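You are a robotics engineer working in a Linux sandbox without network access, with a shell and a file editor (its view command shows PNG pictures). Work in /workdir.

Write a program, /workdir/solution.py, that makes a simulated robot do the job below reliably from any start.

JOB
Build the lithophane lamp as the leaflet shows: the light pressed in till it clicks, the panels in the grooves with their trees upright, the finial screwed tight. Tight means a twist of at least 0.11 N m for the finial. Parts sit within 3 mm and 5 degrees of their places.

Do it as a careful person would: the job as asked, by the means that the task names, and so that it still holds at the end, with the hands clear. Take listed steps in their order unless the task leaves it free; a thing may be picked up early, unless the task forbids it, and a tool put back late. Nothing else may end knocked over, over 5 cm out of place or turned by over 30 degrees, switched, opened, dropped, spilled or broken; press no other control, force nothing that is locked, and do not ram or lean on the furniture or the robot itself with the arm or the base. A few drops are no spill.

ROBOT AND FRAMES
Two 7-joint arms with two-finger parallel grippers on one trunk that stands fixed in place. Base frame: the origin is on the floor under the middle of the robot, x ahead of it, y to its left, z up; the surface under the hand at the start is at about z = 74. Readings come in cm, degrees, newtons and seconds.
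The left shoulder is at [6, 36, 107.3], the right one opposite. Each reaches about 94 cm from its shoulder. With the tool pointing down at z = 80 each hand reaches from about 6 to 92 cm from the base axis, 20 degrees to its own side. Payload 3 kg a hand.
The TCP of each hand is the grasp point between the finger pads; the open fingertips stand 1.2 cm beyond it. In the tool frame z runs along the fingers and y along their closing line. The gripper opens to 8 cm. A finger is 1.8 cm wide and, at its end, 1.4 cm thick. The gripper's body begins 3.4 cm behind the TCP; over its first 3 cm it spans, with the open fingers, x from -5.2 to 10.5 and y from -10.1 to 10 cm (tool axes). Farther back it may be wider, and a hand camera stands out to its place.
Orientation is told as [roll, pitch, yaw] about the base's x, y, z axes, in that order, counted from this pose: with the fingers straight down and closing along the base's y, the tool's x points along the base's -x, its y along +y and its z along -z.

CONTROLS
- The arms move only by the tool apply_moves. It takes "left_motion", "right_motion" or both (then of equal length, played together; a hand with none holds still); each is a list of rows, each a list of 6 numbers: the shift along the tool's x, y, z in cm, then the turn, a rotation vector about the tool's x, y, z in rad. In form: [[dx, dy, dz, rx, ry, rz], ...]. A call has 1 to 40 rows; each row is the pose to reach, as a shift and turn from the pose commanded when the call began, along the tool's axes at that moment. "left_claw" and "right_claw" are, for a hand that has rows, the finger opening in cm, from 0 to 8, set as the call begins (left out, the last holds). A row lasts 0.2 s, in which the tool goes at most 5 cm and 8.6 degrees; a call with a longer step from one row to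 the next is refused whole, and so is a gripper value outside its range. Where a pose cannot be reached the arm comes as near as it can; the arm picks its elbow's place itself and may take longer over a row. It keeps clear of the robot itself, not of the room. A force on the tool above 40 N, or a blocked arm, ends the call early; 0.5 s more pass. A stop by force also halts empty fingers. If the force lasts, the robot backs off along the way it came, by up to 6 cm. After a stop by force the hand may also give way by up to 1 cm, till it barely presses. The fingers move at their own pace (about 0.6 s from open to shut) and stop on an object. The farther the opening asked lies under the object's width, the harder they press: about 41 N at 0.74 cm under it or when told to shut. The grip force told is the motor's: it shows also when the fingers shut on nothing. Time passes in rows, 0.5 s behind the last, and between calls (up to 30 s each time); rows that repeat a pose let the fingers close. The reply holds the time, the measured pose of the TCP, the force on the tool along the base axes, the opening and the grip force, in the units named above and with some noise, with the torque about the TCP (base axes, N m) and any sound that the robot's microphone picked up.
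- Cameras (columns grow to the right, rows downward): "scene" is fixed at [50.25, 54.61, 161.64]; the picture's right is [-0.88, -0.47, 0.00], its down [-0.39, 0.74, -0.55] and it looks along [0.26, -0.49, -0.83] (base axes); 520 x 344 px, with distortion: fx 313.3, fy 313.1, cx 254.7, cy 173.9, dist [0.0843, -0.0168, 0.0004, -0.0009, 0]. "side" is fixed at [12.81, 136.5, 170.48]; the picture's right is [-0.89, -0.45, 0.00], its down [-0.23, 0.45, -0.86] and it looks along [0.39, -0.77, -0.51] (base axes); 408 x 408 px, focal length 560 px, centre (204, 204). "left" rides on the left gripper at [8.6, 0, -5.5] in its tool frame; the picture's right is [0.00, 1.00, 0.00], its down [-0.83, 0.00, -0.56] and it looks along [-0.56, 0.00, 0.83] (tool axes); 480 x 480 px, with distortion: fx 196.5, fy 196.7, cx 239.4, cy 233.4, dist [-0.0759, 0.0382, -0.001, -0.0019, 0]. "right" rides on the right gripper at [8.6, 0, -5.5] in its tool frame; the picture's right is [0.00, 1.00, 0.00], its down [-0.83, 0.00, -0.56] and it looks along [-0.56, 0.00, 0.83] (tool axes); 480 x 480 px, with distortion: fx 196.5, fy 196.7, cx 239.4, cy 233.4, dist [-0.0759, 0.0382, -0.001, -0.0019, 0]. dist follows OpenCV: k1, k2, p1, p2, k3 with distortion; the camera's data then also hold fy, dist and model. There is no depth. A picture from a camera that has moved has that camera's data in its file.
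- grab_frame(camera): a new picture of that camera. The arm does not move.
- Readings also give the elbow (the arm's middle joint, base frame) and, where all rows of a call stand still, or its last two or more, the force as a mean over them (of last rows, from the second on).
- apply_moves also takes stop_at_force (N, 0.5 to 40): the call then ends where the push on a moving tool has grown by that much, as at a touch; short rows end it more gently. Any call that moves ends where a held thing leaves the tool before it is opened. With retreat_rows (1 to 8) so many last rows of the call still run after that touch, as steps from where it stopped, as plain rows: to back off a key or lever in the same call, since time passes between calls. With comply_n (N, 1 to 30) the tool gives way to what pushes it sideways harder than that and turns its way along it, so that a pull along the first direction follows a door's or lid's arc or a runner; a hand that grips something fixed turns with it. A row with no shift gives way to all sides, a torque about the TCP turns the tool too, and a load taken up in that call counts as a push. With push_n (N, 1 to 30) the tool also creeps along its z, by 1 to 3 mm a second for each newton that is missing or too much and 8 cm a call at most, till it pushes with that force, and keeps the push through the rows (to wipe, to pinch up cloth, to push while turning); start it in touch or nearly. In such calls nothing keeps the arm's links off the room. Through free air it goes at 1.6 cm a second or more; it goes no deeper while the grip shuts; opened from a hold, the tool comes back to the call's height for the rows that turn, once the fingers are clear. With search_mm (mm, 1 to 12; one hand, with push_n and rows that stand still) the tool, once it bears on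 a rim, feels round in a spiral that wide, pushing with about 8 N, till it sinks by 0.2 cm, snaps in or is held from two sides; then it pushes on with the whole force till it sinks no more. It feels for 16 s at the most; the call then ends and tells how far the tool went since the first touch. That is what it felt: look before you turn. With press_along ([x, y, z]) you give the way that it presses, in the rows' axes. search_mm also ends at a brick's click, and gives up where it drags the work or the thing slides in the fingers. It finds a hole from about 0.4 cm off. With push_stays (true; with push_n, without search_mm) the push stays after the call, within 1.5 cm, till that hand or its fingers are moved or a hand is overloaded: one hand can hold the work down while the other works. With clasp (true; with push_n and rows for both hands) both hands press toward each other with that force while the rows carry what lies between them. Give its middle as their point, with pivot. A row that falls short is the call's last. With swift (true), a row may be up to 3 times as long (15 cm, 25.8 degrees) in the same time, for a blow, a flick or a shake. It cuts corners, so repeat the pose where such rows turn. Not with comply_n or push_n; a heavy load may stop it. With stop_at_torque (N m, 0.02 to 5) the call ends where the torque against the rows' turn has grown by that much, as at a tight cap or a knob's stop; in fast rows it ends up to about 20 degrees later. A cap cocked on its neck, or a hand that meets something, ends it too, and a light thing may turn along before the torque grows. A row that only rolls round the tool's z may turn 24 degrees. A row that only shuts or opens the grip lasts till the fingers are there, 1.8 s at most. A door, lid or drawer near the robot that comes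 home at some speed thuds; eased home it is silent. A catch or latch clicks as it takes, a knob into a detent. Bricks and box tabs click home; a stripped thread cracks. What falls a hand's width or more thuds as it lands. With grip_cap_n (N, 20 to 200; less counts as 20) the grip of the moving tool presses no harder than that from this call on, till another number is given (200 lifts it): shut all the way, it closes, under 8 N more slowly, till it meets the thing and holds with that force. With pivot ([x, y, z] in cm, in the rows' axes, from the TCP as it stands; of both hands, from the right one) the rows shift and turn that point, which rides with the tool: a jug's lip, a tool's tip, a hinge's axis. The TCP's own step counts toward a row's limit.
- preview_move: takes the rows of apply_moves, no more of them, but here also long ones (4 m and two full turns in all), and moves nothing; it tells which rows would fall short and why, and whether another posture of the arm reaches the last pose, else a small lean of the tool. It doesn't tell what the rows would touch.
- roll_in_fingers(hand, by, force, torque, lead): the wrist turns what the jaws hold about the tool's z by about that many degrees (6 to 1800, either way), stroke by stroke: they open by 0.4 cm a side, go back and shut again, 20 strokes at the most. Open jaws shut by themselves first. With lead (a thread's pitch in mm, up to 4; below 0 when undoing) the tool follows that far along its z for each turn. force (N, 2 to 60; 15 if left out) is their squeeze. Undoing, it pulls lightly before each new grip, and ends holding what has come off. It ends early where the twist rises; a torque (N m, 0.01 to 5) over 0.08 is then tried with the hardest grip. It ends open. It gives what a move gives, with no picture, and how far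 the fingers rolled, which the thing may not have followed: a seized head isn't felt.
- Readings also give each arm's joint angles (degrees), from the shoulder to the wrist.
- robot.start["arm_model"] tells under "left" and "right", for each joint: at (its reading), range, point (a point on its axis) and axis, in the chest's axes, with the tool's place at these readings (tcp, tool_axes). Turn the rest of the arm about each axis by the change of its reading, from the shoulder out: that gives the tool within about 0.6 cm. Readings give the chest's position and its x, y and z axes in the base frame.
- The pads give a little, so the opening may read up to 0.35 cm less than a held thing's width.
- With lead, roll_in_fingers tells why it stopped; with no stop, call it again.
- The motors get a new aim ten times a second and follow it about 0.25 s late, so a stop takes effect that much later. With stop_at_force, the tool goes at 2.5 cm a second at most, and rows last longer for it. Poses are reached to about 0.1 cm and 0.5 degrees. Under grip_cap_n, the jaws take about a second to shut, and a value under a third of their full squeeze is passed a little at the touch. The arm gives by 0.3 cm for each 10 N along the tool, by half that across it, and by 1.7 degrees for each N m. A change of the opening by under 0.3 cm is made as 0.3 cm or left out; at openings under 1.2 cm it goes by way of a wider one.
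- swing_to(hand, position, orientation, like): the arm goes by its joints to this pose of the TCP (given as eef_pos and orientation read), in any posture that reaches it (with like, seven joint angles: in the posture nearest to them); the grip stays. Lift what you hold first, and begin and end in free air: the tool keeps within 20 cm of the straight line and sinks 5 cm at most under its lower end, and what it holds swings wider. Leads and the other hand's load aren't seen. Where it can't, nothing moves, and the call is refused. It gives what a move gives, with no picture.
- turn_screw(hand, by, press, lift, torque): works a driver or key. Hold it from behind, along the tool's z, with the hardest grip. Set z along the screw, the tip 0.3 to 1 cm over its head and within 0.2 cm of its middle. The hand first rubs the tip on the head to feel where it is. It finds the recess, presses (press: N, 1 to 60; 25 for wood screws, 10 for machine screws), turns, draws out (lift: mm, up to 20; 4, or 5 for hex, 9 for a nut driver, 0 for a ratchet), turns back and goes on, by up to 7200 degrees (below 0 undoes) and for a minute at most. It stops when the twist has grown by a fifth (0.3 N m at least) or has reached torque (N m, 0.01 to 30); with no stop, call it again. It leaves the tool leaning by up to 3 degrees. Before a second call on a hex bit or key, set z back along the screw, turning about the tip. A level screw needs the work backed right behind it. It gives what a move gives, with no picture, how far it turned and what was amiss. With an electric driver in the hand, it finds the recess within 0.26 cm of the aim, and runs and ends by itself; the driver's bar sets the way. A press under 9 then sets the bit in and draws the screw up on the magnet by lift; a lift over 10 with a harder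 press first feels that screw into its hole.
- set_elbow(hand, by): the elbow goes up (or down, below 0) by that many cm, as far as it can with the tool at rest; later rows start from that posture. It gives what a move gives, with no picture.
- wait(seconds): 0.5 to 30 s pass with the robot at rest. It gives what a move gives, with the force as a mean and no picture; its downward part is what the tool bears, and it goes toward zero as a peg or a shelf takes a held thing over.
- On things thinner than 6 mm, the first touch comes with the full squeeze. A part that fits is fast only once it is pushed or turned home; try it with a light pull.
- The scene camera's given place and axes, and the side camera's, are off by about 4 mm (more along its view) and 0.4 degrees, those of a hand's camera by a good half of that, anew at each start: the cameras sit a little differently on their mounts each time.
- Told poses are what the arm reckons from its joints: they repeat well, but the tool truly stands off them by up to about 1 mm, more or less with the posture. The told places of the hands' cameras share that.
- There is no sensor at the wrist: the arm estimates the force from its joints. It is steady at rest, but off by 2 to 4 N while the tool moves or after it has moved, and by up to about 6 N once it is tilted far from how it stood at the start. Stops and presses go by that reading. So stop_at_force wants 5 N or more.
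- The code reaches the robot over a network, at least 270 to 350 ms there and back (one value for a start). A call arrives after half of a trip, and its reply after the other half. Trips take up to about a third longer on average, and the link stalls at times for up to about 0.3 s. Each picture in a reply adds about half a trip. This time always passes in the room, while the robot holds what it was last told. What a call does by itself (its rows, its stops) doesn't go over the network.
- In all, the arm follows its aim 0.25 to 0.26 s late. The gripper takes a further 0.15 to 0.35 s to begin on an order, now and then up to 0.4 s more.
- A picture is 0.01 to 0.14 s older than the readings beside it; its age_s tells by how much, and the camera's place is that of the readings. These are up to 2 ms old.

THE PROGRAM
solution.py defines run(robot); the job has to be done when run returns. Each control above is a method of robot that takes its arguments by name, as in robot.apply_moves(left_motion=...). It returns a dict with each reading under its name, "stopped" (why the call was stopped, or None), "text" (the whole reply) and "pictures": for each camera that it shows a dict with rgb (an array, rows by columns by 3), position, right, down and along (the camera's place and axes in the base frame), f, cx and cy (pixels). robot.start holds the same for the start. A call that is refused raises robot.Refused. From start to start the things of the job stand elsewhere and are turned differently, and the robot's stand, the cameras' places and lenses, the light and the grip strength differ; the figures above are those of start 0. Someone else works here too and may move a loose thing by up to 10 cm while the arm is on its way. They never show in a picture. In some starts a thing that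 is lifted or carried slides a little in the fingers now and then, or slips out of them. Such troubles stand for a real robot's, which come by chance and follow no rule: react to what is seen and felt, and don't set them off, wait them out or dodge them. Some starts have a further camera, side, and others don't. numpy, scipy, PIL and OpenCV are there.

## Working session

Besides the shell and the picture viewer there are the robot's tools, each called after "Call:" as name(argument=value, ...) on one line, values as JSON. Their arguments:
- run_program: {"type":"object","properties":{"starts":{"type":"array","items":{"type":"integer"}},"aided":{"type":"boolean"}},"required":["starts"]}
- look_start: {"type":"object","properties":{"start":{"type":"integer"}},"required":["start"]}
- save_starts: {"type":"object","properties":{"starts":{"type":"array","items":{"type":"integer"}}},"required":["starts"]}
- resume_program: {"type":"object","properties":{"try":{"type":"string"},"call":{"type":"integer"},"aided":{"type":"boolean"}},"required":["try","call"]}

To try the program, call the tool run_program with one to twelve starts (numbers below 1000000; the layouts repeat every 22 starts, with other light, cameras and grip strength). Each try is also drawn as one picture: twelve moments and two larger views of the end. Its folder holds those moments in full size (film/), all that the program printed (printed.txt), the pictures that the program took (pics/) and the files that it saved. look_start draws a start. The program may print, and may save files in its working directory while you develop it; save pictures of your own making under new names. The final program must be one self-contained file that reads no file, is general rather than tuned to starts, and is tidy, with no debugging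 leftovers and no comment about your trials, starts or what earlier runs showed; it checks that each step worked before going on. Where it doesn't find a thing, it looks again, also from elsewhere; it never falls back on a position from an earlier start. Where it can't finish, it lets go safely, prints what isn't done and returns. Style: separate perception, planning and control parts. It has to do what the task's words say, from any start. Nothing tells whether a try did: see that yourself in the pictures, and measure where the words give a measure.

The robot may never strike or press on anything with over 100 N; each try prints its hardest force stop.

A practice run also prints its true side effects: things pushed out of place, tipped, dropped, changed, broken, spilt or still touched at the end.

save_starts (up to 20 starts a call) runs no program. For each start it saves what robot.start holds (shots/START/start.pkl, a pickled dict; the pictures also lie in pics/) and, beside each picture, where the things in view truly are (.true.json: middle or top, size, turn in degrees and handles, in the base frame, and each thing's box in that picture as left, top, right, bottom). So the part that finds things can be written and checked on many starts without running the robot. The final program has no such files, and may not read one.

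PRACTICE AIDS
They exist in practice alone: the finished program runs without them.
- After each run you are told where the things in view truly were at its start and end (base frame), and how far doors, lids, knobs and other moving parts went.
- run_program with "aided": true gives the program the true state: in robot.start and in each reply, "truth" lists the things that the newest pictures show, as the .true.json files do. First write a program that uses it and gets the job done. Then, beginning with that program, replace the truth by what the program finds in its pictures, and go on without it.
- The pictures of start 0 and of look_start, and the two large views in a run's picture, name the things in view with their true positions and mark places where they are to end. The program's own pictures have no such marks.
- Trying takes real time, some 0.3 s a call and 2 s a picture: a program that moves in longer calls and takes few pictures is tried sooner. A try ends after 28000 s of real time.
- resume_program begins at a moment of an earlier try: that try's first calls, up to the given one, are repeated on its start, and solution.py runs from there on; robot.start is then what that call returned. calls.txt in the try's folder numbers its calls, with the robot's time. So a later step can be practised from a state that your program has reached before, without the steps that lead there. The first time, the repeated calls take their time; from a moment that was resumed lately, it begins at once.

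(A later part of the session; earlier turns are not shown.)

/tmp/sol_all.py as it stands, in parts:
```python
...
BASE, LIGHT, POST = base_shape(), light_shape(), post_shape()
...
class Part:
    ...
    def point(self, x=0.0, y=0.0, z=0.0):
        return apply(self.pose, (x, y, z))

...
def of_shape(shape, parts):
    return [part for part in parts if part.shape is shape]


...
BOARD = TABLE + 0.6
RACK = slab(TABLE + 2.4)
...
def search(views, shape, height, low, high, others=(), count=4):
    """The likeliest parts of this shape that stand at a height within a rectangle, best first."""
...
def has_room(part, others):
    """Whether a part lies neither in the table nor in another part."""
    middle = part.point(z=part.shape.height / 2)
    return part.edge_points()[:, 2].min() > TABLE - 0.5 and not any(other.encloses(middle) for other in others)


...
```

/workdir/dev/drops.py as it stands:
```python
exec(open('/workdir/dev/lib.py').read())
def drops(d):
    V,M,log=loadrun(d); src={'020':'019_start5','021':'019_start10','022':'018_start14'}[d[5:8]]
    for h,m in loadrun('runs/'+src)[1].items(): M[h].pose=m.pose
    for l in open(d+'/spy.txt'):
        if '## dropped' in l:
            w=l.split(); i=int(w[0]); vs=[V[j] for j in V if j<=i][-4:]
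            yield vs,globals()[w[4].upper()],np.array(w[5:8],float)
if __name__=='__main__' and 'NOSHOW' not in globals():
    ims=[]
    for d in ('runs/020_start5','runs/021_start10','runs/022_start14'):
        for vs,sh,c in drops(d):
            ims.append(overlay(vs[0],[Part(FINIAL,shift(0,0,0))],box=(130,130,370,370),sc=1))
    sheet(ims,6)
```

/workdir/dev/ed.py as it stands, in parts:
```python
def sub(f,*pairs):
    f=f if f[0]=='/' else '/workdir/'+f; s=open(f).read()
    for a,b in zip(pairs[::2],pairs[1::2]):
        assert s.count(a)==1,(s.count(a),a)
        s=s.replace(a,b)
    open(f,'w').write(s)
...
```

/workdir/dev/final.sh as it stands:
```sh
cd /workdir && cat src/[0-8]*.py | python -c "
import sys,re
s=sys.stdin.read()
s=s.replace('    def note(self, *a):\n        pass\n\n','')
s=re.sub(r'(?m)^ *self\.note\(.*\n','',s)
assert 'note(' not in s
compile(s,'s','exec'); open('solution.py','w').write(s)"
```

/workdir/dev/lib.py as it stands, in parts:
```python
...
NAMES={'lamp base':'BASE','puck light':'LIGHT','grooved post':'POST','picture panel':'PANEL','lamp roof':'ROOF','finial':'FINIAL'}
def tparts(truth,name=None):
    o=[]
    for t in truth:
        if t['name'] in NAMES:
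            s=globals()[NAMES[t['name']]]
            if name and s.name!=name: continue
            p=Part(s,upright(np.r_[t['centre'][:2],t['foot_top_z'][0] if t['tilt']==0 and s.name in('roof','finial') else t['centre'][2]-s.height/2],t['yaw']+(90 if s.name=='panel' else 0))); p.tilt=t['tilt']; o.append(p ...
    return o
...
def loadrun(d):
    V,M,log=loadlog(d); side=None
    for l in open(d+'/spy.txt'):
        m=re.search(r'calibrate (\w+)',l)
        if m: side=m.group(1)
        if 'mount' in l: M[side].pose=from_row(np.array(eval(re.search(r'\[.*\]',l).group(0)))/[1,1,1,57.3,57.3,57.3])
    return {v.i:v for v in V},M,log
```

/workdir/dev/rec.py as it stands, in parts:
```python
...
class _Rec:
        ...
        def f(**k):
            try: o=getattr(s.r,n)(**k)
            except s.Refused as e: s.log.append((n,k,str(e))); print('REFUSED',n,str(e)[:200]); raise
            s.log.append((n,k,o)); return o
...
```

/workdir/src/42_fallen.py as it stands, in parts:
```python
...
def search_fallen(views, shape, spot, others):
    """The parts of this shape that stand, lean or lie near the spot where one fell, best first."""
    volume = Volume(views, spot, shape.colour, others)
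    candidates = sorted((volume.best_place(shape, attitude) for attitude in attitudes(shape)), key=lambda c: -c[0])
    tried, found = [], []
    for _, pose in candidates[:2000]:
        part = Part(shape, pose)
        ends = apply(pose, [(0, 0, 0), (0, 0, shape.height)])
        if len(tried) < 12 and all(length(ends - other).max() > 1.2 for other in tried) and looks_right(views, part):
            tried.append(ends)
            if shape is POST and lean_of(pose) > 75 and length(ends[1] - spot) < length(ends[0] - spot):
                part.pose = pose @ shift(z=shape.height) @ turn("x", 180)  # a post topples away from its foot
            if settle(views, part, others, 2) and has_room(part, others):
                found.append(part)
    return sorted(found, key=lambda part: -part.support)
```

```bash
cd /workdir && cat dev/lib.py && cat /tmp/f1.py && ls runs/031_start20 && grep -n "found\|trouble" runs/031_start20/printed.txt | head
```

```text
import glob,pickle,sys,types,os
import numpy as np, cv2
np.set_printoptions(precision=3,suppress=True,linewidth=170)
src=''.join(open(f).read() for f in sorted(glob.glob('/workdir/src/[0-8]*.py')))
open('/tmp/sol_all.py','w').write(src)
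exec(compile(src,'/tmp/sol_all.py','exec'),globals())
def oldview(f,mounts):
    d=pickle.load(open(f,'rb')); r=d['read']; p=d['pic']
    h=min(('left','right'),key=lambda h:abs(np.linalg.norm(np.array(r[h+'_eef_pos'])-p['position'])-10.2))
    T=shift(*r[h+'_eef_pos'])@turn('xyz',r[h+'_orientation'])@TOOL_DOWN
    v=View(p,mounts[h],Part(hand_shape(r[h+'_finger_gap']),T)); v.truth=d['truth']; v.h=h; v.name=os.path.basename(f)
    return v
NAMES={'lamp base':'BASE','puck light':'LIGHT','grooved post':'POST','picture panel':'PANEL','lamp roof':'ROOF','finial':'FINIAL'}
def tparts(truth,name=None):
    o=[]
    for t in truth:
        if t['name'] in NAMES:
            s=globals()[NAMES[t['name']]]
            if name and s.name!=name: continue
            p=Part(s,upright(np.r_[t['centre'][:2],t['foot_top_z'][0] if t['tilt']==0 and s.name in('roof','finial') else t['centre'][2]-s.height/2],t['yaw']+(90 if s.name=='panel' else 0))); p.tilt=t['tilt']; o.append(p)
    return o
def overlay(v,parts,others=(),sc=4,box=None,size=None,gam=0.6,hand=False):
    E=[v.edges(p,[*parts,*others]) for p in parts]
    P=np.vstack([v.project(e[0]) for e in E])
    if box is None:
        if len(P)==0: box=(0,0,480,480)
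        else:
            lo,hi=P.min(0),P.max(0); c=(lo+hi)/2; r=min(240,max(hi-lo)/2+12); c=np.clip(c,r,480-r); box=[int(c[0]-r),int(c[1]-r),int(c[0]-r)+int(2*r),int(c[1]-r)+int(2*r)]
    if size: sc=size/(box[2]-box[0])
    im=(255*np.clip(v.image[box[1]:box[3],box[0]:box[2]]/255,0,1)**gam).astype(np.uint8)
    im=cv2.resize(im,(round(im.shape[1]*sc),round(im.shape[0]*sc)),interpolation=cv2.INTER_CUBIC)
    for e in E:
        if not len(e[0]): continue
        off,cl=v.match(v.project(e[0]),e[1])
        for u,o,c in zip(v.project(e[0]),off,cl):
            q=((u-box[:2]+.5)*sc-.5)
            cv2.circle(im,(int(round(q[0])),int(round(q[1]))),1,(0,255,0) if c*np.exp(-o*o)>.4 else (255,0,0),-1)
    if hand:
        g=np.stack(np.meshgrid(np.arange(-30,30,.25),np.arange(-30,30,.25),[20]),-1).reshape(-1,3); g=apply(v.pose,g)
        for u in v.project(g[v.hand.hides(g,place(v.pose))]):
            q=((u-box[:2]+.5)*sc-.5); cv2.circle(im,(int(q[0]),int(q[1])),0,(0,0,255),-1)
    return np.ascontiguousarray(im[::-1,::-1])
def sheet(ims,cols,name='a'):
    H=max(i.shape[0] for i in ims);W=max(i.shape[1] for i in ims)
    ims=[cv2.copyMakeBorder(i,0,H-i.shape[0],0,W-i.shape[1],cv2.BORDER_CONSTANT) for i in ims]
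    while len(ims)%cols: ims.append(np.zeros_like(ims[0]))
    cv2.imwrite('/workdir/view/'+name+'.png',np.vstack([np.hstack(ims[i:i+cols]) for i in range(0,len(ims),cols)])[...,::-1])
def row(p):
    r=to_row(p); return np.r_[r[:3],np.degrees(r[3:])]
import inspect
def tune(builder,sets,keys,rounds=3,step=0.04,refit=None,start=None):
    """sets: list of (views, part, others). Coordinate search on the builder's keyword dims."""
    D={k:v.default for k,v in inspect.signature(builder).parameters.items()}; D.update(start or {})
    def score(D):
        sh=builder(**D); a=b=0
        for V,p,o in sets:
            q=Part(sh,p.pose)
            for v in V:
                P,n,d=v.edges(q,o)
                if len(P):
                    off,c=v.match(v.project(P),n); a+=np.sum(d*c*np.exp(-off**2)); b+=d.sum()
        return a/b
    for r in range(rounds):
        for k in keys:
            xs=np.arange(-2,3)*step; s=[score({**D,k:D[k]+x}) for x in xs]; i=int(np.argmax(s))
            dx=xs[i]
            if 0<i<4: dx+=step*0.5*(s[i+1]-s[i-1])/(2*s[i]-s[i+1]-s[i-1]+1e-12)
            D[k]=round(float(D[k]+dx),3)
        sh=builder(**D)
        for V,p,o in sets: p.shape=sh
        if refit: refit()
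        print(round(score(D),3),{k:D[k] for k in keys},flush=True)
    return D
def load13(i):
    M={'left':Mount(),'right':Mount()}
    V={int(os.path.basename(f)[:2]):oldview(f,M) for f in sorted(glob.glob(f'/workdir/runs/013_start{i}/*.pkl'))}
    b=tparts(V[4].truth,'base')[0]; l=tparts(V[4].truth,'light')[0]
    R=8
    posts=tparts(V[29].truth,'post')
    fit([V[k] for k in (6,9,12,15,18,21,24,27,29)],{b:spread(.02,.02,.01,.05,.05,.5),M['right']:spread(.25,.25,.3,.2,.2,.2)},[l]+posts,R)
    b.support0=b.support
    fit([V[4]],{b:spread(.01,.01,.01,.05,.05,.1),M['left']:spread(.25,.25,.3,.2,.2,.2)},[l],R)
    return V,M,b,l
def loadlog(d,M=None):
    log=pickle.load(open(d+'/log.pkl','rb')); M=M or {'left':Mount(),'right':Mount()}; V=[]; r=None
    for i,(n,k,o) in enumerate(log):
        if not isinstance(o,dict): continue
        if 'left_eef_pos' in o: r=o
        if n=='grab_frame' and k['camera'] in M:
            h=k['camera']; T=shift(*r[h+'_eef_pos'])@turn('xyz',r[h+'_orientation'])@TOOL_DOWN
            v=View(o['pictures'][h],M[h],Part(hand_shape(r[h+'_finger_gap']),T)); v.truth=o.get('truth'); v.h=h; v.i=i; v.t=r['time_s']; v.gap=r[h+'_finger_gap']; V.append(v)
    return V,M,log
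import re
def loadrun(d):
    V,M,log=loadlog(d); side=None
    for l in open(d+'/spy.txt'):
        m=re.search(r'calibrate (\w+)',l)
        if m: side=m.group(1)
        if 'mount' in l: M[side].pose=from_row(np.array(eval(re.search(r'\[.*\]',l).group(0)))/[1,1,1,57.3,57.3,57.3])
    return {v.i:v for v in V},M,log
NOSHOW=1
exec(open('/workdir/dev/drops.py').read())
import time
out=[];S=[]
for d in sys.argv[2:]:
  old=[]
  for vs,sh,c in drops(d):
    T={(t['name'],*t['centre']):t for v in vs for t in v.truth if t['name'] in NAMES}.values()
    known=[p for p in tparts(list(T)) if p.tilt<2 and length((p.point()-c)[:2])>1.5]
    known+=[p for p in old if any(length(t['centre']-p.point(z=p.shape.height/2))<.5 for t in T)]
    t0=time.time(); F=search_fallen(vs,sh,c,known)
    Ts=[t for t in T if NAMES[t['name']]==sh.name.upper()]
    def err(p): t=min(Ts,key=lambda t:length(t['centre']-p.point(z=sh.height/2))); return length(t['centre']-p.point(z=sh.height/2)),t['tilt']
    G=sorted(F,key=lambda p:-p.support)
    print(d[5:8],sh.name,'%ds'%(time.time()-t0),*['| s%.2f c%.2f e%.1f %d/%d'%(p.support,colour_scores(vs,p)[0],err(p)[0],lean_of(p.pose),err(p)[1]) for p in G[:2]],flush=True)
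    old+=[p for p in G[:1] if lean_of(p.pose)>8]
    if G: S.append((d,sh.name,G[0].pose,[(p.shape.name,p.pose) for p in known]))
    out.append(overlay(vs[0],G[:1],known,size=240))
sheet(out,6,sys.argv[1]); pickle.dump(S,open('/tmp/%s.pkl'%sys.argv[1],'wb'))
calls.txt
film
film.png
log.pkl
pics
printed.txt
solution.py
spy.txt
```

```bash
cd /workdir && cat src/10_geometry.py src/20_shapes.py
```

```text
"""Builds the lithophane lamp: the light, four posts, four panels, the roof and the finial.

Perception fits edge models of the parts to pictures from the hand cameras. Planning chooses tool
poses that are within reach and clear of the known parts. Control moves one arm at a time, and by
feel wherever it may touch. The job takes the leaflet's steps in order, checks each of them, and
looks again and repeats a step when a part has slipped or been moved.
"""

import functools
import itertools
import re
import typing

import cv2
import numpy as np
from scipy.spatial import ConvexHull
from scipy.spatial.transform import Rotation

# --------------------------------------------------------------------------------------
# Geometry (cm and degrees; a pose is a 4 x 4 matrix)
# --------------------------------------------------------------------------------------

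TOOL_DOWN = np.diag([-1.0, 1.0, -1.0, 1.0])
CORNERS = [(1, 1), (1, -1), (-1, -1), (-1, 1)]
SIDES = [(1, 0), (0, -1), (-1, 0), (0, 1)]


def shift(x=0.0, y=0.0, z=0.0):
    pose = np.eye(4)
    pose[:3, 3] = x, y, z
    return pose


def turn(axes, degrees):
    pose = np.eye(4)
    pose[:3, :3] = Rotation.from_euler(axes, degrees, degrees=True).as_matrix()
    return pose


def upright(position, yaw=0.0):
    return shift(*position) @ turn("z", yaw)


def raised(pose, by):
    return shift(z=by) @ pose


def at_height(pose, z):
    return raised(pose, z - pose[2, 3])


def from_row(row):
    """The pose for a shift and a rotation vector (rad)."""
    pose = shift(*row[:3])
    pose[:3, :3] = Rotation.from_rotvec(row[3:]).as_matrix()
    return pose


def to_row(pose):
    return np.r_[pose[:3, 3], Rotation.from_matrix(pose[:3, :3]).as_rotvec()]


def swing_to(axis):
    """The least rotation vector that turns z into an axis."""
    return unit(np.cross((0, 0, 1), axis)) * np.arctan2(length(axis[:2]), axis[2])


def relative(frame, pose):
    return np.linalg.solve(frame, pose)


def apply(pose, points):
    return np.asarray(points, float) @ pose[:3, :3].T + pose[:3, 3]


def local(pose, points):
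    return (np.asarray(points, float) - pose[:3, 3]) @ pose[:3, :3]


def place(pose):
    return pose[:3, 3].copy()


def heading(vector):
    return float(np.degrees(np.arctan2(vector[1], vector[0])))


def yaw_of(pose):
    return wrap(heading(pose[:3, 1]) - 90)


def lean_of(pose):
    return float(np.degrees(np.arccos(np.clip(pose[2, 2], -1, 1))))


def wrap(angle, period=360.0):
    return (angle + period / 2) % period - period / 2


def length(vector):
    return np.linalg.norm(vector, axis=-1)


def unit(vector):
    return vector / (length(vector)[..., None] + 1e-12)


# --------------------------------------------------------------------------------------
# The kit: every shape stands on z = 0 with its axis through the origin
# --------------------------------------------------------------------------------------

# Colours as the mean and the scatter of log(R / G), log(G / B) and log(brightness / median).
BROWN = (0.30, 0.27, -0.8), (0.13, 0.16, 1.0)
BLACK = (0.07, 0.13, -1.5), (0.16, 0.20, 0.7)
CREAM = (0.08, 0.21, -0.3), (0.11, 0.12, 1.0)
WHITE = (0.04, 0.16, 0.4), (0.09, 0.16, 0.6)
GOLD = (0.20, 0.80, 0.0), (0.16, 0.30, 1.0)

POST_PITCH = 4.05
MOON_HEIGHT = 6.15
TREE = [[(0, 3.95), (0.37, 2.45)], [(0.27, 2.45), (0.58, 1.63)], [(0.38, 1.63), (0.79, 0.81)],
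        [(0.47, 0.81), (1, 0), (0, 0)]]


def rectangle(half_x, half_y, z, x=0.0, y=0.0):
    return [(x + i * half_x, y + j * half_y, z) for i, j in CORNERS]


def circle(radius, z, sides=32):
    angles = np.linspace(0, 2 * np.pi, sides, endpoint=False)
    return [(radius * np.cos(a), radius * np.sin(a), z) for a in angles]


def hull(points):
    """The bounding planes of a convex solid."""
    return np.unique(ConvexHull(points).equations.round(6), axis=0)


class Shape:
    """A part as sampled edges, turned surfaces and the convex solids that hide things."""

    SPACING = 0.25

    def __init__(self, name, height=0.0, symmetry=0, colour=None):
        self.name, self.height, self.symmetry, self.colour = name, height, symmetry, colour
        self.edges = np.zeros((0, 6))
        self.profile = np.zeros((0, 4))
        self.solids = []

    def _samples(self, start, end):
        start, span = np.array(start, float), np.subtract(end, start)
        count = max(1, round(length(span) / self.SPACING))
        return [np.r_[start + span * (k + 0.5) / count, unit(span)] for k in range(count)]

    def line(self, *points):
        for start, end in zip(points, points[1:]):
            self.edges = np.vstack([self.edges, self._samples(start, end)])

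    def loop(self, points):
        self.line(*points, points[0])

    def solid(self, points):
        self.solids.append(hull(points))

    def block(self, lower, upper):
        self.solid(lower + upper)
        self.loop(lower)
        self.loop(upper)
        for pair in zip(lower, upper):
            self.line(*pair)

    def turned(self, *profile):
        for start, end in zip(profile, profile[1:]):
            self.profile = np.vstack([self.profile, self._samples(start, end)])
            self.solid(circle(*start, 16) + circle(*end, 16))

    def inside(self):
        """A few points well within the outline."""
        return 0.55 * self.edges[::len(self.edges) // 16, :3] + 0.45 * np.array([0, 0, self.height / 2])

    def outline(self, eye):
        """Edge points and their directions, with the contours of turned surfaces from eye."""
        r, z, dr, dz = self.profile.T
        cosine = (r + dr / dz * (eye[2] - z)) / max(length(eye[:2]), 1e-6)
        rows = [self.edges]
        for side in (-1, 1):
            angle = np.arctan2(eye[1], eye[0]) + side * np.arccos(np.clip(cosine, -1, 1))
            c, s = np.cos(angle), np.sin(angle)
            rows.append(np.c_[r * c, r * s, z, dr * c, dr * s, dz][abs(cosine) < 1])
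        rows = np.vstack(rows)
        return rows[:, :3], rows[:, 3:]


def base_shape():
    shape = Shape("base", 2.4, 90, BROWN)
    deck, socket, pocket, notch, top = 5.5, 1.05, 3.4, 2.6, shape.height
    shape.block(rectangle(5.6, 5.6, 0), rectangle(5.6, 5.6, 1.2))
    shape.loop(rectangle(deck, deck, top))
    shape.loop(circle(2.45, 1.8))
    shape.loop(circle(2.75, 1.8))
    near, far = POST_PITCH - socket, POST_PITCH + socket
    walls = [(far, deck, -deck, deck), (pocket, deck, -near, near),
             (notch, deck, notch, near), (notch, deck, -near, -notch)]
    for angle in (0, 90, 180, 270):
        quarter = turn("z", angle)
        shape.loop(apply(quarter, rectangle(socket, socket, top, POST_PITCH, POST_PITCH)))
        shape.line(*apply(quarter, [(notch, -notch, top), (pocket, -notch, top),
                                    (pocket, notch, top), (notch, notch, top)]))
        for x0, x1, y0, y1 in walls:
            shape.solid(apply(quarter, list(itertools.product((x0, x1), (y0, y1), (1.1, top)))))
    return shape


def light_shape():
    shape = Shape("light", 2.0, 0, WHITE)
    shape.turned((2.3, 0), (2.3, 1.9))
    for radius, z in ((2.3, 0), (2.3, 1.9), (1.9, 2.0)):
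        shape.loop(circle(radius, z))
    return shape


def post_shape():
    shape = Shape("post", 10.0, 90, BLACK)
    for i, j in CORNERS:
        foot, neck, top = ([(i * x, j * y, z) for x, y in ((groove, 0.9), (0.9, 0.9), (0.9, groove), (groove, groove))]
                           for groove, z in ((0.2, 0), (0.2, 9.5), (0.3, 10)))
        shape.solid(foot + neck + top)
        shape.line(*foot[:3])
        shape.loop(top)
        for corner in range(3):
            shape.line(foot[corner], neck[corner], top[corner])
    shape.loop(rectangle(0.3, 0.3, 10))
    shape.solid(rectangle(0.3, 0.3, 0) + rectangle(0.3, 0.3, 10))
    return shape


def panel_shape():
    shape = Shape("panel", 8.0, 180, CREAM)
    shape.block(rectangle(0.15, 3.55, 0), rectangle(0.15, 3.55, 8))
    for x in (-0.15, 0.15):
        shape.line((x, -3, 3), (x, -3, 7.63), (x, 3, 7.63), (x, 3, 3))
        shape.loop([(x, y, MOON_HEIGHT + z) for y, z, _ in circle(0.94, 0, 24)])
        for trunk, size in ((-1.92, 0.77), (0, 1), (1.92, 0.77)):
            for side, bough in itertools.product((-1, 1), TREE):
                shape.line(*[(x, trunk + side * size * y, 0.95 + size * z) for y, z in bough])
    return shape


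def roof_shape():
    shape = Shape("roof", 4.7, 90, BROWN)
    shape.solid(rectangle(5.3, 5.3, 0) + rectangle(5.3, 5.3, 1))
    shape.block(rectangle(5.63, 5.63, 1), rectangle(1.3, 1.3, 2.35))
    shape.block(rectangle(1.3, 1.3, 2.35), rectangle(1.3, 1.3, 3.8))
    shape.turned((0.36, 3.8), (0.36, 4.7))
    shape.loop(circle(0.36, 3.8, 12))
    return shape


def finial_shape():
    shape = Shape("finial", 3.1, 0, GOLD)
    shape.turned((1.24, 0), (1.24, 1.25), (0.62, 1.72), (0.81, 2.35), (0.16, 3.15))
    for radius, z in ((1.24, 0), (1.24, 1.25), (0.81, 2.35)):
        shape.loop(circle(radius, z, 24))
    return shape


def holder_shape(half_x, half_y, height):
    shape = Shape("holder")
    shape.block(rectangle(half_x, half_y, 0), rectangle(half_x, half_y, height))
    return shape


def hand_shape(gap):
    """The gripper as its own camera sees it, a little oversize."""
    shape = Shape("hand")
    shape.solid(rectangle(1.5, 11, -3.3) + rectangle(1.5, 11, -9))
    for side in (-1, 1):
        middle = side * (gap / 2 + 0.7)
        shape.solid(rectangle(1.05, 0.85, 1.35, 0, middle) + rectangle(1.05, 0.95, -0.9, 0, middle))
        shape.solid(rectangle(1.1, 0.6, -0.3, 0, middle + side * 0.6)
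                    + rectangle(1.3, 1.5, -3.6, 0, middle + side * 2.6))
    return shape


BASE, LIGHT, POST = base_shape(), light_shape(), post_shape()
PANEL, ROOF, FINIAL = panel_shape(), roof_shape(), finial_shape()
HOLDERS = {POST: holder_shape(1.33, 1.33, 1.2), PANEL: holder_shape(0.6, 4.0, 1.8)}


class Part:
    """A shape at a pose. support is the share of its visible edges that the pictures bear out."""

    def __init__(self, shape, pose):
        self.shape, self.pose, self.support = shape, pose, 0.0

    def point(self, x=0.0, y=0.0, z=0.0):
        return apply(self.pose, (x, y, z))

    def edge_points(self):
        return apply(self.pose, self.shape.edges[:, :3])

    def encloses(self, points, margin=0.0):
        """Which of the points lie within the part's bounding box."""
        extent, points = self.shape.edges[:, :3], local(self.pose, points)
        return np.all((points > extent.min(axis=0) - margin) & (points < extent.max(axis=0) + margin), axis=-1)

    def hides(self, points, eye):
        """Which of the points lie behind or inside this part, as seen from eye."""
        start = local(self.pose, points)
        ray = local(self.pose, eye) - start
        hidden = np.zeros(len(start), bool)
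        for planes in self.shape.solids:
            rate = ray @ planes[:, :3].T + 1e-12
            crossing = -(start @ planes[:, :3].T + planes[:, 3] + 0.02) / rate
            enter = np.where(rate < 0, crossing, 0).max(axis=1, initial=0)
            leave = np.where(rate > 0, crossing, 1).min(axis=1, initial=1)
            hidden |= enter < leave
        return hidden


def of_shape(shape, parts):
    return [part for part in parts if part.shape is shape]


def is_racked(part):
    return part.shape in HOLDERS and lean_of(part.pose) < 2


def joined(parts):
    """Several parts as one, at the pose of the first."""
    shape = Shape("lamp", symmetry=90)
    for part in parts:
        pose, edges = relative(parts[0].pose, part.pose), part.shape.edges
        shape.edges = np.vstack([shape.edges, np.c_[apply(pose, edges[:, :3]), edges[:, 3:] @ pose[:3, :3].T]])
        shape.solids += [planes @ np.linalg.inv(pose) for planes in part.shape.solids]
    return Part(shape, parts[0].pose)


def slab(top):
    """Hides what lies below a height, as the slots of the rack do."""
    shape = Shape("slab")
    shape.solid(rectangle(200, 200, 0) + rectangle(200, 200, top))
    return Part(shape, np.eye(4))


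class Handling(typing.NamedTuple):
    grip: float  # height of the TCP over the part's foot
    opening: float  # of the fingers on their way to the part
    width: float  # of the part between the fingers
    seat: float  # height of the seated part's foot over that of the base
    depth: float  # from where the part enters its seat down to where it sits
    enough: float  # how far it has to be in before it is let go
    rim: float  # height over the base's foot that the fingertips stay above


HANDLING = {LIGHT: Handling(2.0, 6.5, 4.5, 1.2, 0.6, -0.3, 2.4),
            POST: Handling(8.8, 4.0, 1.8, 1.2, 1.2, 0.6, 2.4),
            PANEL: Handling(7.5, 8.0, 7.1, 2.4, 8.8, 3.5, 11.2),
            ROOF: Handling(3.7, 5.0, 2.6, 10.5, 0.7, 0.4, 11.2),
            FINIAL: Handling(1.45, 4.5, 2.45, 14.3, 0.9, -0.3, 14.3)}
TABLE = 74.0
BOARD = TABLE + 0.6
RACK = slab(TABLE + 2.4)
```

```bash
cd /workdir && grep -n "found\|trouble" runs/031_start20/spy.txt | cut -c1-220 | head; cat dev/ed.py; cat > /tmp/t1.py <<'E'
exec(open('/workdir/dev/lib.py').read())
V,M,log=loadrun('runs/031_start20')
ks=[k for k in V if k<=164][-4:]; print(ks)
vs=[V[k] for k in ks]
T={(t['name'],*t['centre']):t for v in vs for t in v.truth if t['name'] in NAMES}.values()
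P=tparts(list(T))
for p in P: print(p.shape.name,p.point(),p.tilt)
import time
for q in of_shape(POST,P):
    if q.point()[0]<66: continue
    known=[p for p in P if p is not q]; spot=np.r_[q.point()[:2],BOARD]
    t0=time.time()
    F=search(vs,POST,BOARD,spot-1.2,spot+1.2,known+[RACK],1)
    print(q.point(),[(f.point(),round(f.support,2),has_room(f,known)) for f in F],time.time()-t0)
E
python /tmp/t1.py
```

```text
56:33 89.7 ## trouble put the light in the light is not where it was
67:41 106.7 ## found light [80.97 32.95 75.6 ] s0.25 err [-0.13  0.15 -0.  ] yaw 0.0 lean 0.0/0
125:154 373.6 ## trouble put the posts in the part slipped out of the fingers
128:164 392.4 ## found post [ 82.46 -35.11  74.69] s0.17 err [-0.44 -5.91 -4.91] yaw 2.7 lean 90.1/0
144:185 467.5 ## trouble put the posts in no hand can get at the post
147:194 487.6 ## found post [ 82.95 -29.16  79.61] s0.30 err [0.05 0.04 0.01] yaw 0.8 lean 0.3/0
151:202 534.1 ## trouble put the posts in the part slipped out of the fingers
154:212 552.0 ## found post [ 82.9  -29.16  79.61] s0.25 err [-0.   -0.06  0.01] yaw 0.3 lean 0.1/0
def sub(f,*pairs):
    f=f if f[0]=='/' else '/workdir/'+f; s=open(f).read()
    for a,b in zip(pairs[::2],pairs[1::2]):
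        assert s.count(a)==1,(s.count(a),a)
        s=s.replace(a,b)
    open(f,'w').write(s)
def between(f,a,b,new):
    f=f if f[0]=='/' else '/workdir/'+f; s=open(f).read(); i=s.index(a); j=s.index(b,i+1) if b else len(s)
    open(f,'w').write(s[:i]+new+s[j:])
[158, 160, 162, 164]
base [56.   3.9 74. ] 0
post [52.   7.8 75.2] 0
panel [ 73.1 -10.1  74.6] 0
post [ 83.3 -21.1  74.6] 0
panel [ 77.5 -10.3  74.6] 0
post [60.   7.9 75.2] 0
panel [ 81.9 -10.5  74.6] 0
post [ 82.9 -29.2  74.6] 0
panel [ 86.3 -10.8  74.6] 0
roof [83.4 42.5 74.6] 0
light [56.   3.9 75.2] 0
finial [77.9 27.9 74.6] 0
[ 83.3 -21.1  74.6] [(array([ 83.345, -21.136,  74.601]), np.float64(0.29), True)] 1.7520058155059814
[ 82.9 -29.2  74.6] [(array([ 82.915, -29.234,  74.607]), np.float64(0.28), True)] 0.9904115200042725
```

```bash
cd /workdir && python - <<'E'
exec(open('dev/ed.py').read())
if 'standing = search' not in open('src/42_fallen.py').read():
    sub('src/42_fallen.py',
'''    tried, found = [], []
    for _, pose in candidates[:2000]:''',
'''    standing = search(views, shape, BOARD, spot - 1.2, spot + 1.2, others + [RACK], 1)
    tried, found = [], [part for part in standing if has_room(part, others)]
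    for _, pose in candidates[:2000]:''')
E
sed -n '/^def search_fallen/,$p' src/42_fallen.py
sh dev/final.sh; awk 'length>120' solution.py | wc -l; wc -l solution.py; python -m pyflakes solution.py 2>&1 | head; grep -n "truth\|open(\|pickle" solution.py; cat src/30_fit.py
```

```text
def search_fallen(views, shape, spot, others):
    """The parts of this shape that stand, lean or lie near the spot where one fell, best first."""
    volume = Volume(views, spot, shape.colour, others)
    candidates = sorted((volume.best_place(shape, attitude) for attitude in attitudes(shape)), key=lambda c: -c[0])
    standing = search(views, shape, BOARD, spot - 1.2, spot + 1.2, others + [RACK], 1)
    tried, found = [], [part for part in standing if has_room(part, others)]
    for _, pose in candidates[:2000]:
        part = Part(shape, pose)
        ends = apply(pose, [(0, 0, 0), (0, 0, shape.height)])
        if len(tried) < 12 and all(length(ends - other).max() > 1.2 for other in tried) and looks_right(views, part):
            tried.append(ends)
            if shape is POST and lean_of(pose) > 75 and length(ends[1] - spot) < length(ends[0] - spot):
                part.pose = pose @ shift(z=shape.height) @ turn("x", 180)  # a post topples away from its foot
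            if settle(views, part, others, 2) and has_room(part, others):
                found.append(part)
    return sorted(found, key=lambda part: -part.support)


0
1651 solution.py
python3.13: No module named pyflakes
# --------------------------------------------------------------------------------------
# Perception
# --------------------------------------------------------------------------------------

EDGE_DIRECTIONS = 12
NO_SHIFT = np.zeros((1, 3))


def spread(x, y, z, roll, pitch, yaw):
    """How far a pose may be off, along and about its own axes."""
    return np.r_[x, y, z, np.radians([roll, pitch, yaw])] + 1e-5


def sample(image, pixels):
    pixels = np.atleast_2d(pixels[..., 0]), np.atleast_2d(pixels[..., 1])
    return cv2.remap(image, *np.float32(pixels), cv2.INTER_CUBIC, borderMode=cv2.BORDER_REPLICATE)


def clarity(step, brightness):
    """From 0 for grain to 1 for a plain edge."""
    return step ** 2 / (step ** 2 + (0.04 * (brightness + 60)) ** 2)


class Mount:
    """How a hand camera truly sits, in the axes of its told pose."""

    def __init__(self):
        self.pose, self.known = np.eye(4), False


class View:
    """One picture from a hand camera."""

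    def __init__(self, picture, mount, hand):
        self.mount, self.hand = mount, hand
        self.told = shift(*picture["position"])
        axes = np.transpose([picture[axis] for axis in ("right", "down", "along")])
        self.told[:3, :3] = Rotation.from_matrix(axes).as_matrix()
        self.focal = np.array([picture["f"], picture.get("fy", picture["f"])])
        self.centre = np.array([picture["cx"], picture["cy"]])
        self.distortion = picture.get("dist", np.zeros(5))
        self.image = cv2.GaussianBlur(np.asarray(picture["rgb"], np.float32), (0, 0), 0.6)
        self.size = np.array(self.image.shape[1::-1])

    @property
    def pose(self):
        return self.told @ self.mount.pose

    def project(self, points):
        x, y, depth = np.moveaxis(local(self.pose, points), -1, 0)
        x, y = x / np.maximum(depth, 0.1), y / np.maximum(depth, 0.1)
        k1, k2, p1, p2, k3 = self.distortion
        r2 = np.minimum(x * x + y * y, 4)
        gain = 1 + r2 * (k1 + r2 * (k2 + r2 * k3))
        bent = [x * gain + 2 * p1 * x * y + p2 * (r2 + 2 * x * x),
                y * gain + 2 * p2 * x * y + p1 * (r2 + 2 * y * y)]
        return np.stack(bent, -1) * self.focal + self.centre

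    def rates(self, points):
        """Pixels that each point moves for a centimetre along each base axis."""
        return (self.project(points[:, None] + 0.01 * np.eye(3)) - self.project(points)[:, None]) / 0.01

    def shows(self, points, parts=()):
        """Which points are in the frame and hidden neither by the hand nor by the parts."""
        pixels = self.project(points)
        shown = np.all((pixels > 5) & (pixels < self.size - 6), axis=-1)
        for part in [self.hand, *parts]:
            shown[shown] = ~part.hides(points[shown], place(self.pose))
        return shown

    def edges(self, part, others=()):
        """The part's visible edge points, their normals in the picture and their weights."""
        points, directions = part.shape.outline(local(part.pose, place(self.pose)))
        ahead, points = apply(part.pose, points + 0.01 * directions), apply(part.pose, points)
        tangents = (self.project(ahead) - self.project(points)) / 0.01
        shown = self.shows(points, {part, *others})
        weights = np.minimum(length(tangents) * Shape.SPACING / 3, 1)
        return points[shown], unit(tangents[shown])[:, ::-1] * (1, -1), weights[shown]

    def edge_maps(self):
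        """For each direction, how much more edge there is at a pixel than round it."""
        brightness = length(self.image)
        maps = []
        for angle in np.arange(EDGE_DIRECTIONS) * np.pi / EDGE_DIRECTIONS:
            y, x = np.mgrid[-4:5, -4:5]
            across, along = x * np.cos(angle) + y * np.sin(angle), y * np.cos(angle) - x * np.sin(angle)
            kernel = across * np.exp(-across ** 2 - along ** 2 / 8)
            step = length(cv2.filter2D(self.image, -1, kernel / np.sum(kernel * across)))
            maps.append(step)
        maps = np.array(maps)
        maps = clarity(maps, brightness) * (maps / (maps.max(axis=0) + 1e-6)) ** 4
        return np.array([cv2.GaussianBlur(m, (0, 0), 0.6) - cv2.GaussianBlur(m, (0, 0), 4) for m in maps])

    def wide_maps(self):
        """The same for an edge that may be two pixels and one direction off."""
        maps = np.max([np.roll(self.edge_maps, k, axis=0) * (1 - 0.2 * abs(k)) for k in (-1, 0, 1)], axis=0)
        maps = [cv2.dilate(m, np.ones((3, 3))) for m in maps]
        return np.array([cv2.GaussianBlur(m, (0, 0), 1) - cv2.GaussianBlur(m, (0, 0), 8) for m in maps])

    def _cells(self, pixels):
        cells = np.clip(pixels + 0.5, 0, self.size - 1).astype(int)
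        return cells[..., 1], cells[..., 0]

    def evidence(self, pixels, normals, wide=False):
        bins = np.round(np.arctan2(normals[:, 1], normals[:, 0]) / np.pi * EDGE_DIRECTIONS).astype(int)
        return (self.wide_maps if wide else self.edge_maps)[(bins % EDGE_DIRECTIONS, *self._cells(pixels))]

    def hues(self):
        red, green, blue = np.moveaxis(np.log(self.image + 8), -1, 0)
        brightness = length(self.image) + 1
        return np.dstack([red - green, green - blue, np.log(brightness / np.median(brightness))])

    def likeness(self, points, colour):
        """From 0 to 1, how much the picture has this colour at each point."""
        return np.exp(-0.5 * length((self.hues[self._cells(self.project(points))] - colour[0]) / colour[1]) ** 2)

    def best_slide(self, pixels, normals, weights, reach):
        """The shift of a whole outline, by up to reach pixels, that meets the most edges."""
        slides = np.mgrid[-reach:reach + 1, -reach:reach + 1].reshape(2, -1).T
        scores = self.evidence(pixels + slides[:, None], normals) @ weights
        return slides[np.argmax(scores * (1 - 0.2 * (length(slides) / reach) ** 2))]

    def match(self, pixels, normals):
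        """The offset from each pixel to the nearest edge along its normal, and that edge's clarity."""
        offsets = np.arange(-3.5, 3.6, 0.5)
        across = pixels[:, None] + normals[:, None] * offsets[:, None]
        along = normals[:, None, ::-1] * (1, -1)
        colours = np.mean([sample(self.image, across + along * k) for k in range(-2, 3)], axis=0)
        light = np.maximum(colours, 0) ** 1.4
        step = length(light[:, 2:] - light[:, :-2])
        before, middle, after, offsets = step[:, :-2], step[:, 1:-1], step[:, 2:], offsets[2:-2]
        clear = clarity(length(colours[:, 3:-1] - colours[:, 1:-3]), length(colours[:, 2:-2]))
        clear *= (middle >= before) & (middle > after)
        best = np.arange(len(pixels)), np.argmax(clear * np.exp(-(offsets / 2) ** 2), axis=1)
        peak = 0.25 * (after - before)[best] / np.maximum((2 * middle - before - after)[best], 1e-6)
        return offsets[best[1]] + np.clip(peak, -0.25, 0.25), clear[best]


def edge_scores(views, part, shifts=NO_SHIFT, others=(), most=1000, way=None):
    """How well the pictures bear out the part's edges, for each shift of it.

    With a way, only the edges that cross it count.
    """
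    total, weight = np.zeros(len(shifts)), 10.0
    for view in views:
        points, normals, weights = view.edges(part, others)
        if way is not None:
            weights = weights * np.sum(unit(way @ view.rates(points)) * normals, axis=1) ** 2
        stride = len(points) // most + 1
        pixels = view.project(points[::stride] + shifts[:, None])
        total += view.evidence(pixels, normals[::stride]) @ weights[::stride] * stride
        weight += weights[::stride].sum() * stride
    return total / weight


def colour_scores(views, part, shifts=NO_SHIFT):
    """How well the pictures bear out the part's colour, for each shift of it."""
    points = apply(part.pose, part.shape.inside()) + shifts[:, None]
    total, weight = 0.0, 3.0
    for view in views:
        shown = view.shows(points)
        total += np.sum(view.likeness(points, part.shape.colour) * shown, axis=1)
        weight += shown.sum(axis=1)
    return total / weight


def fit(views, free, others=(), reach=0):
    """Moves parts and camera mounts until the model edges lie on the edges in the pictures.

    free maps each Part or Mount to its spread about the pose that it has now; the outlines
    may be off by up to reach pixels to begin with.
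    """
    parts = [item for item in free if isinstance(item, Part)]
    slots = {item: slice(6 * k, 6 * k + 6) for k, item in enumerate(free)}
    priors = {item: item.pose for item in free}
    stiffness = np.concatenate(list(free.values())) ** -2.0
    for search, tolerance in ((reach, 2), (reach, 2), (reach // 2, 2), (0, 1.5), (0, 1.2), (0, 1), (0, 1), (0, 1)):
        normal = np.diag(stiffness)
        pull = -stiffness * np.concatenate([to_row(relative(priors[item], item.pose)) for item in free])
        for part in parts:
            for view in views:
                points, normals, weights = view.edges(part, [*parts, *others])
                if not len(points):
                    continue
                pixels = view.project(points)
                slide = view.best_slide(pixels, normals, weights, search) if search else np.zeros(2)
                offset, clear = view.match(pixels + slide, normals)
                weights = weights * clear / (1 + (offset / tolerance) ** 2) ** 2
                gradient = np.einsum("nij,nj->ni", view.rates(points), normals)
                jacobian = np.zeros((len(points), len(stiffness)))
                for item, frame, sign in ((part, part.pose, 1), (view.mount, view.pose, -1)):
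                    if item in slots:
                        push = sign * gradient @ frame[:3, :3]
                        jacobian[:, slots[item]] = np.c_[push, np.cross(local(frame, points), push)]
                normal += jacobian.T @ (jacobian * weights[:, None])
                pull += jacobian.T @ ((offset + normals @ slide) * weights)
        step = np.linalg.solve(normal, pull)
        for item, slot in slots.items():
            item.pose = item.pose @ from_row(step[slot])
    for part in parts:
        part.support = edge_scores(views, part, others=[*parts, *others])[0]
```

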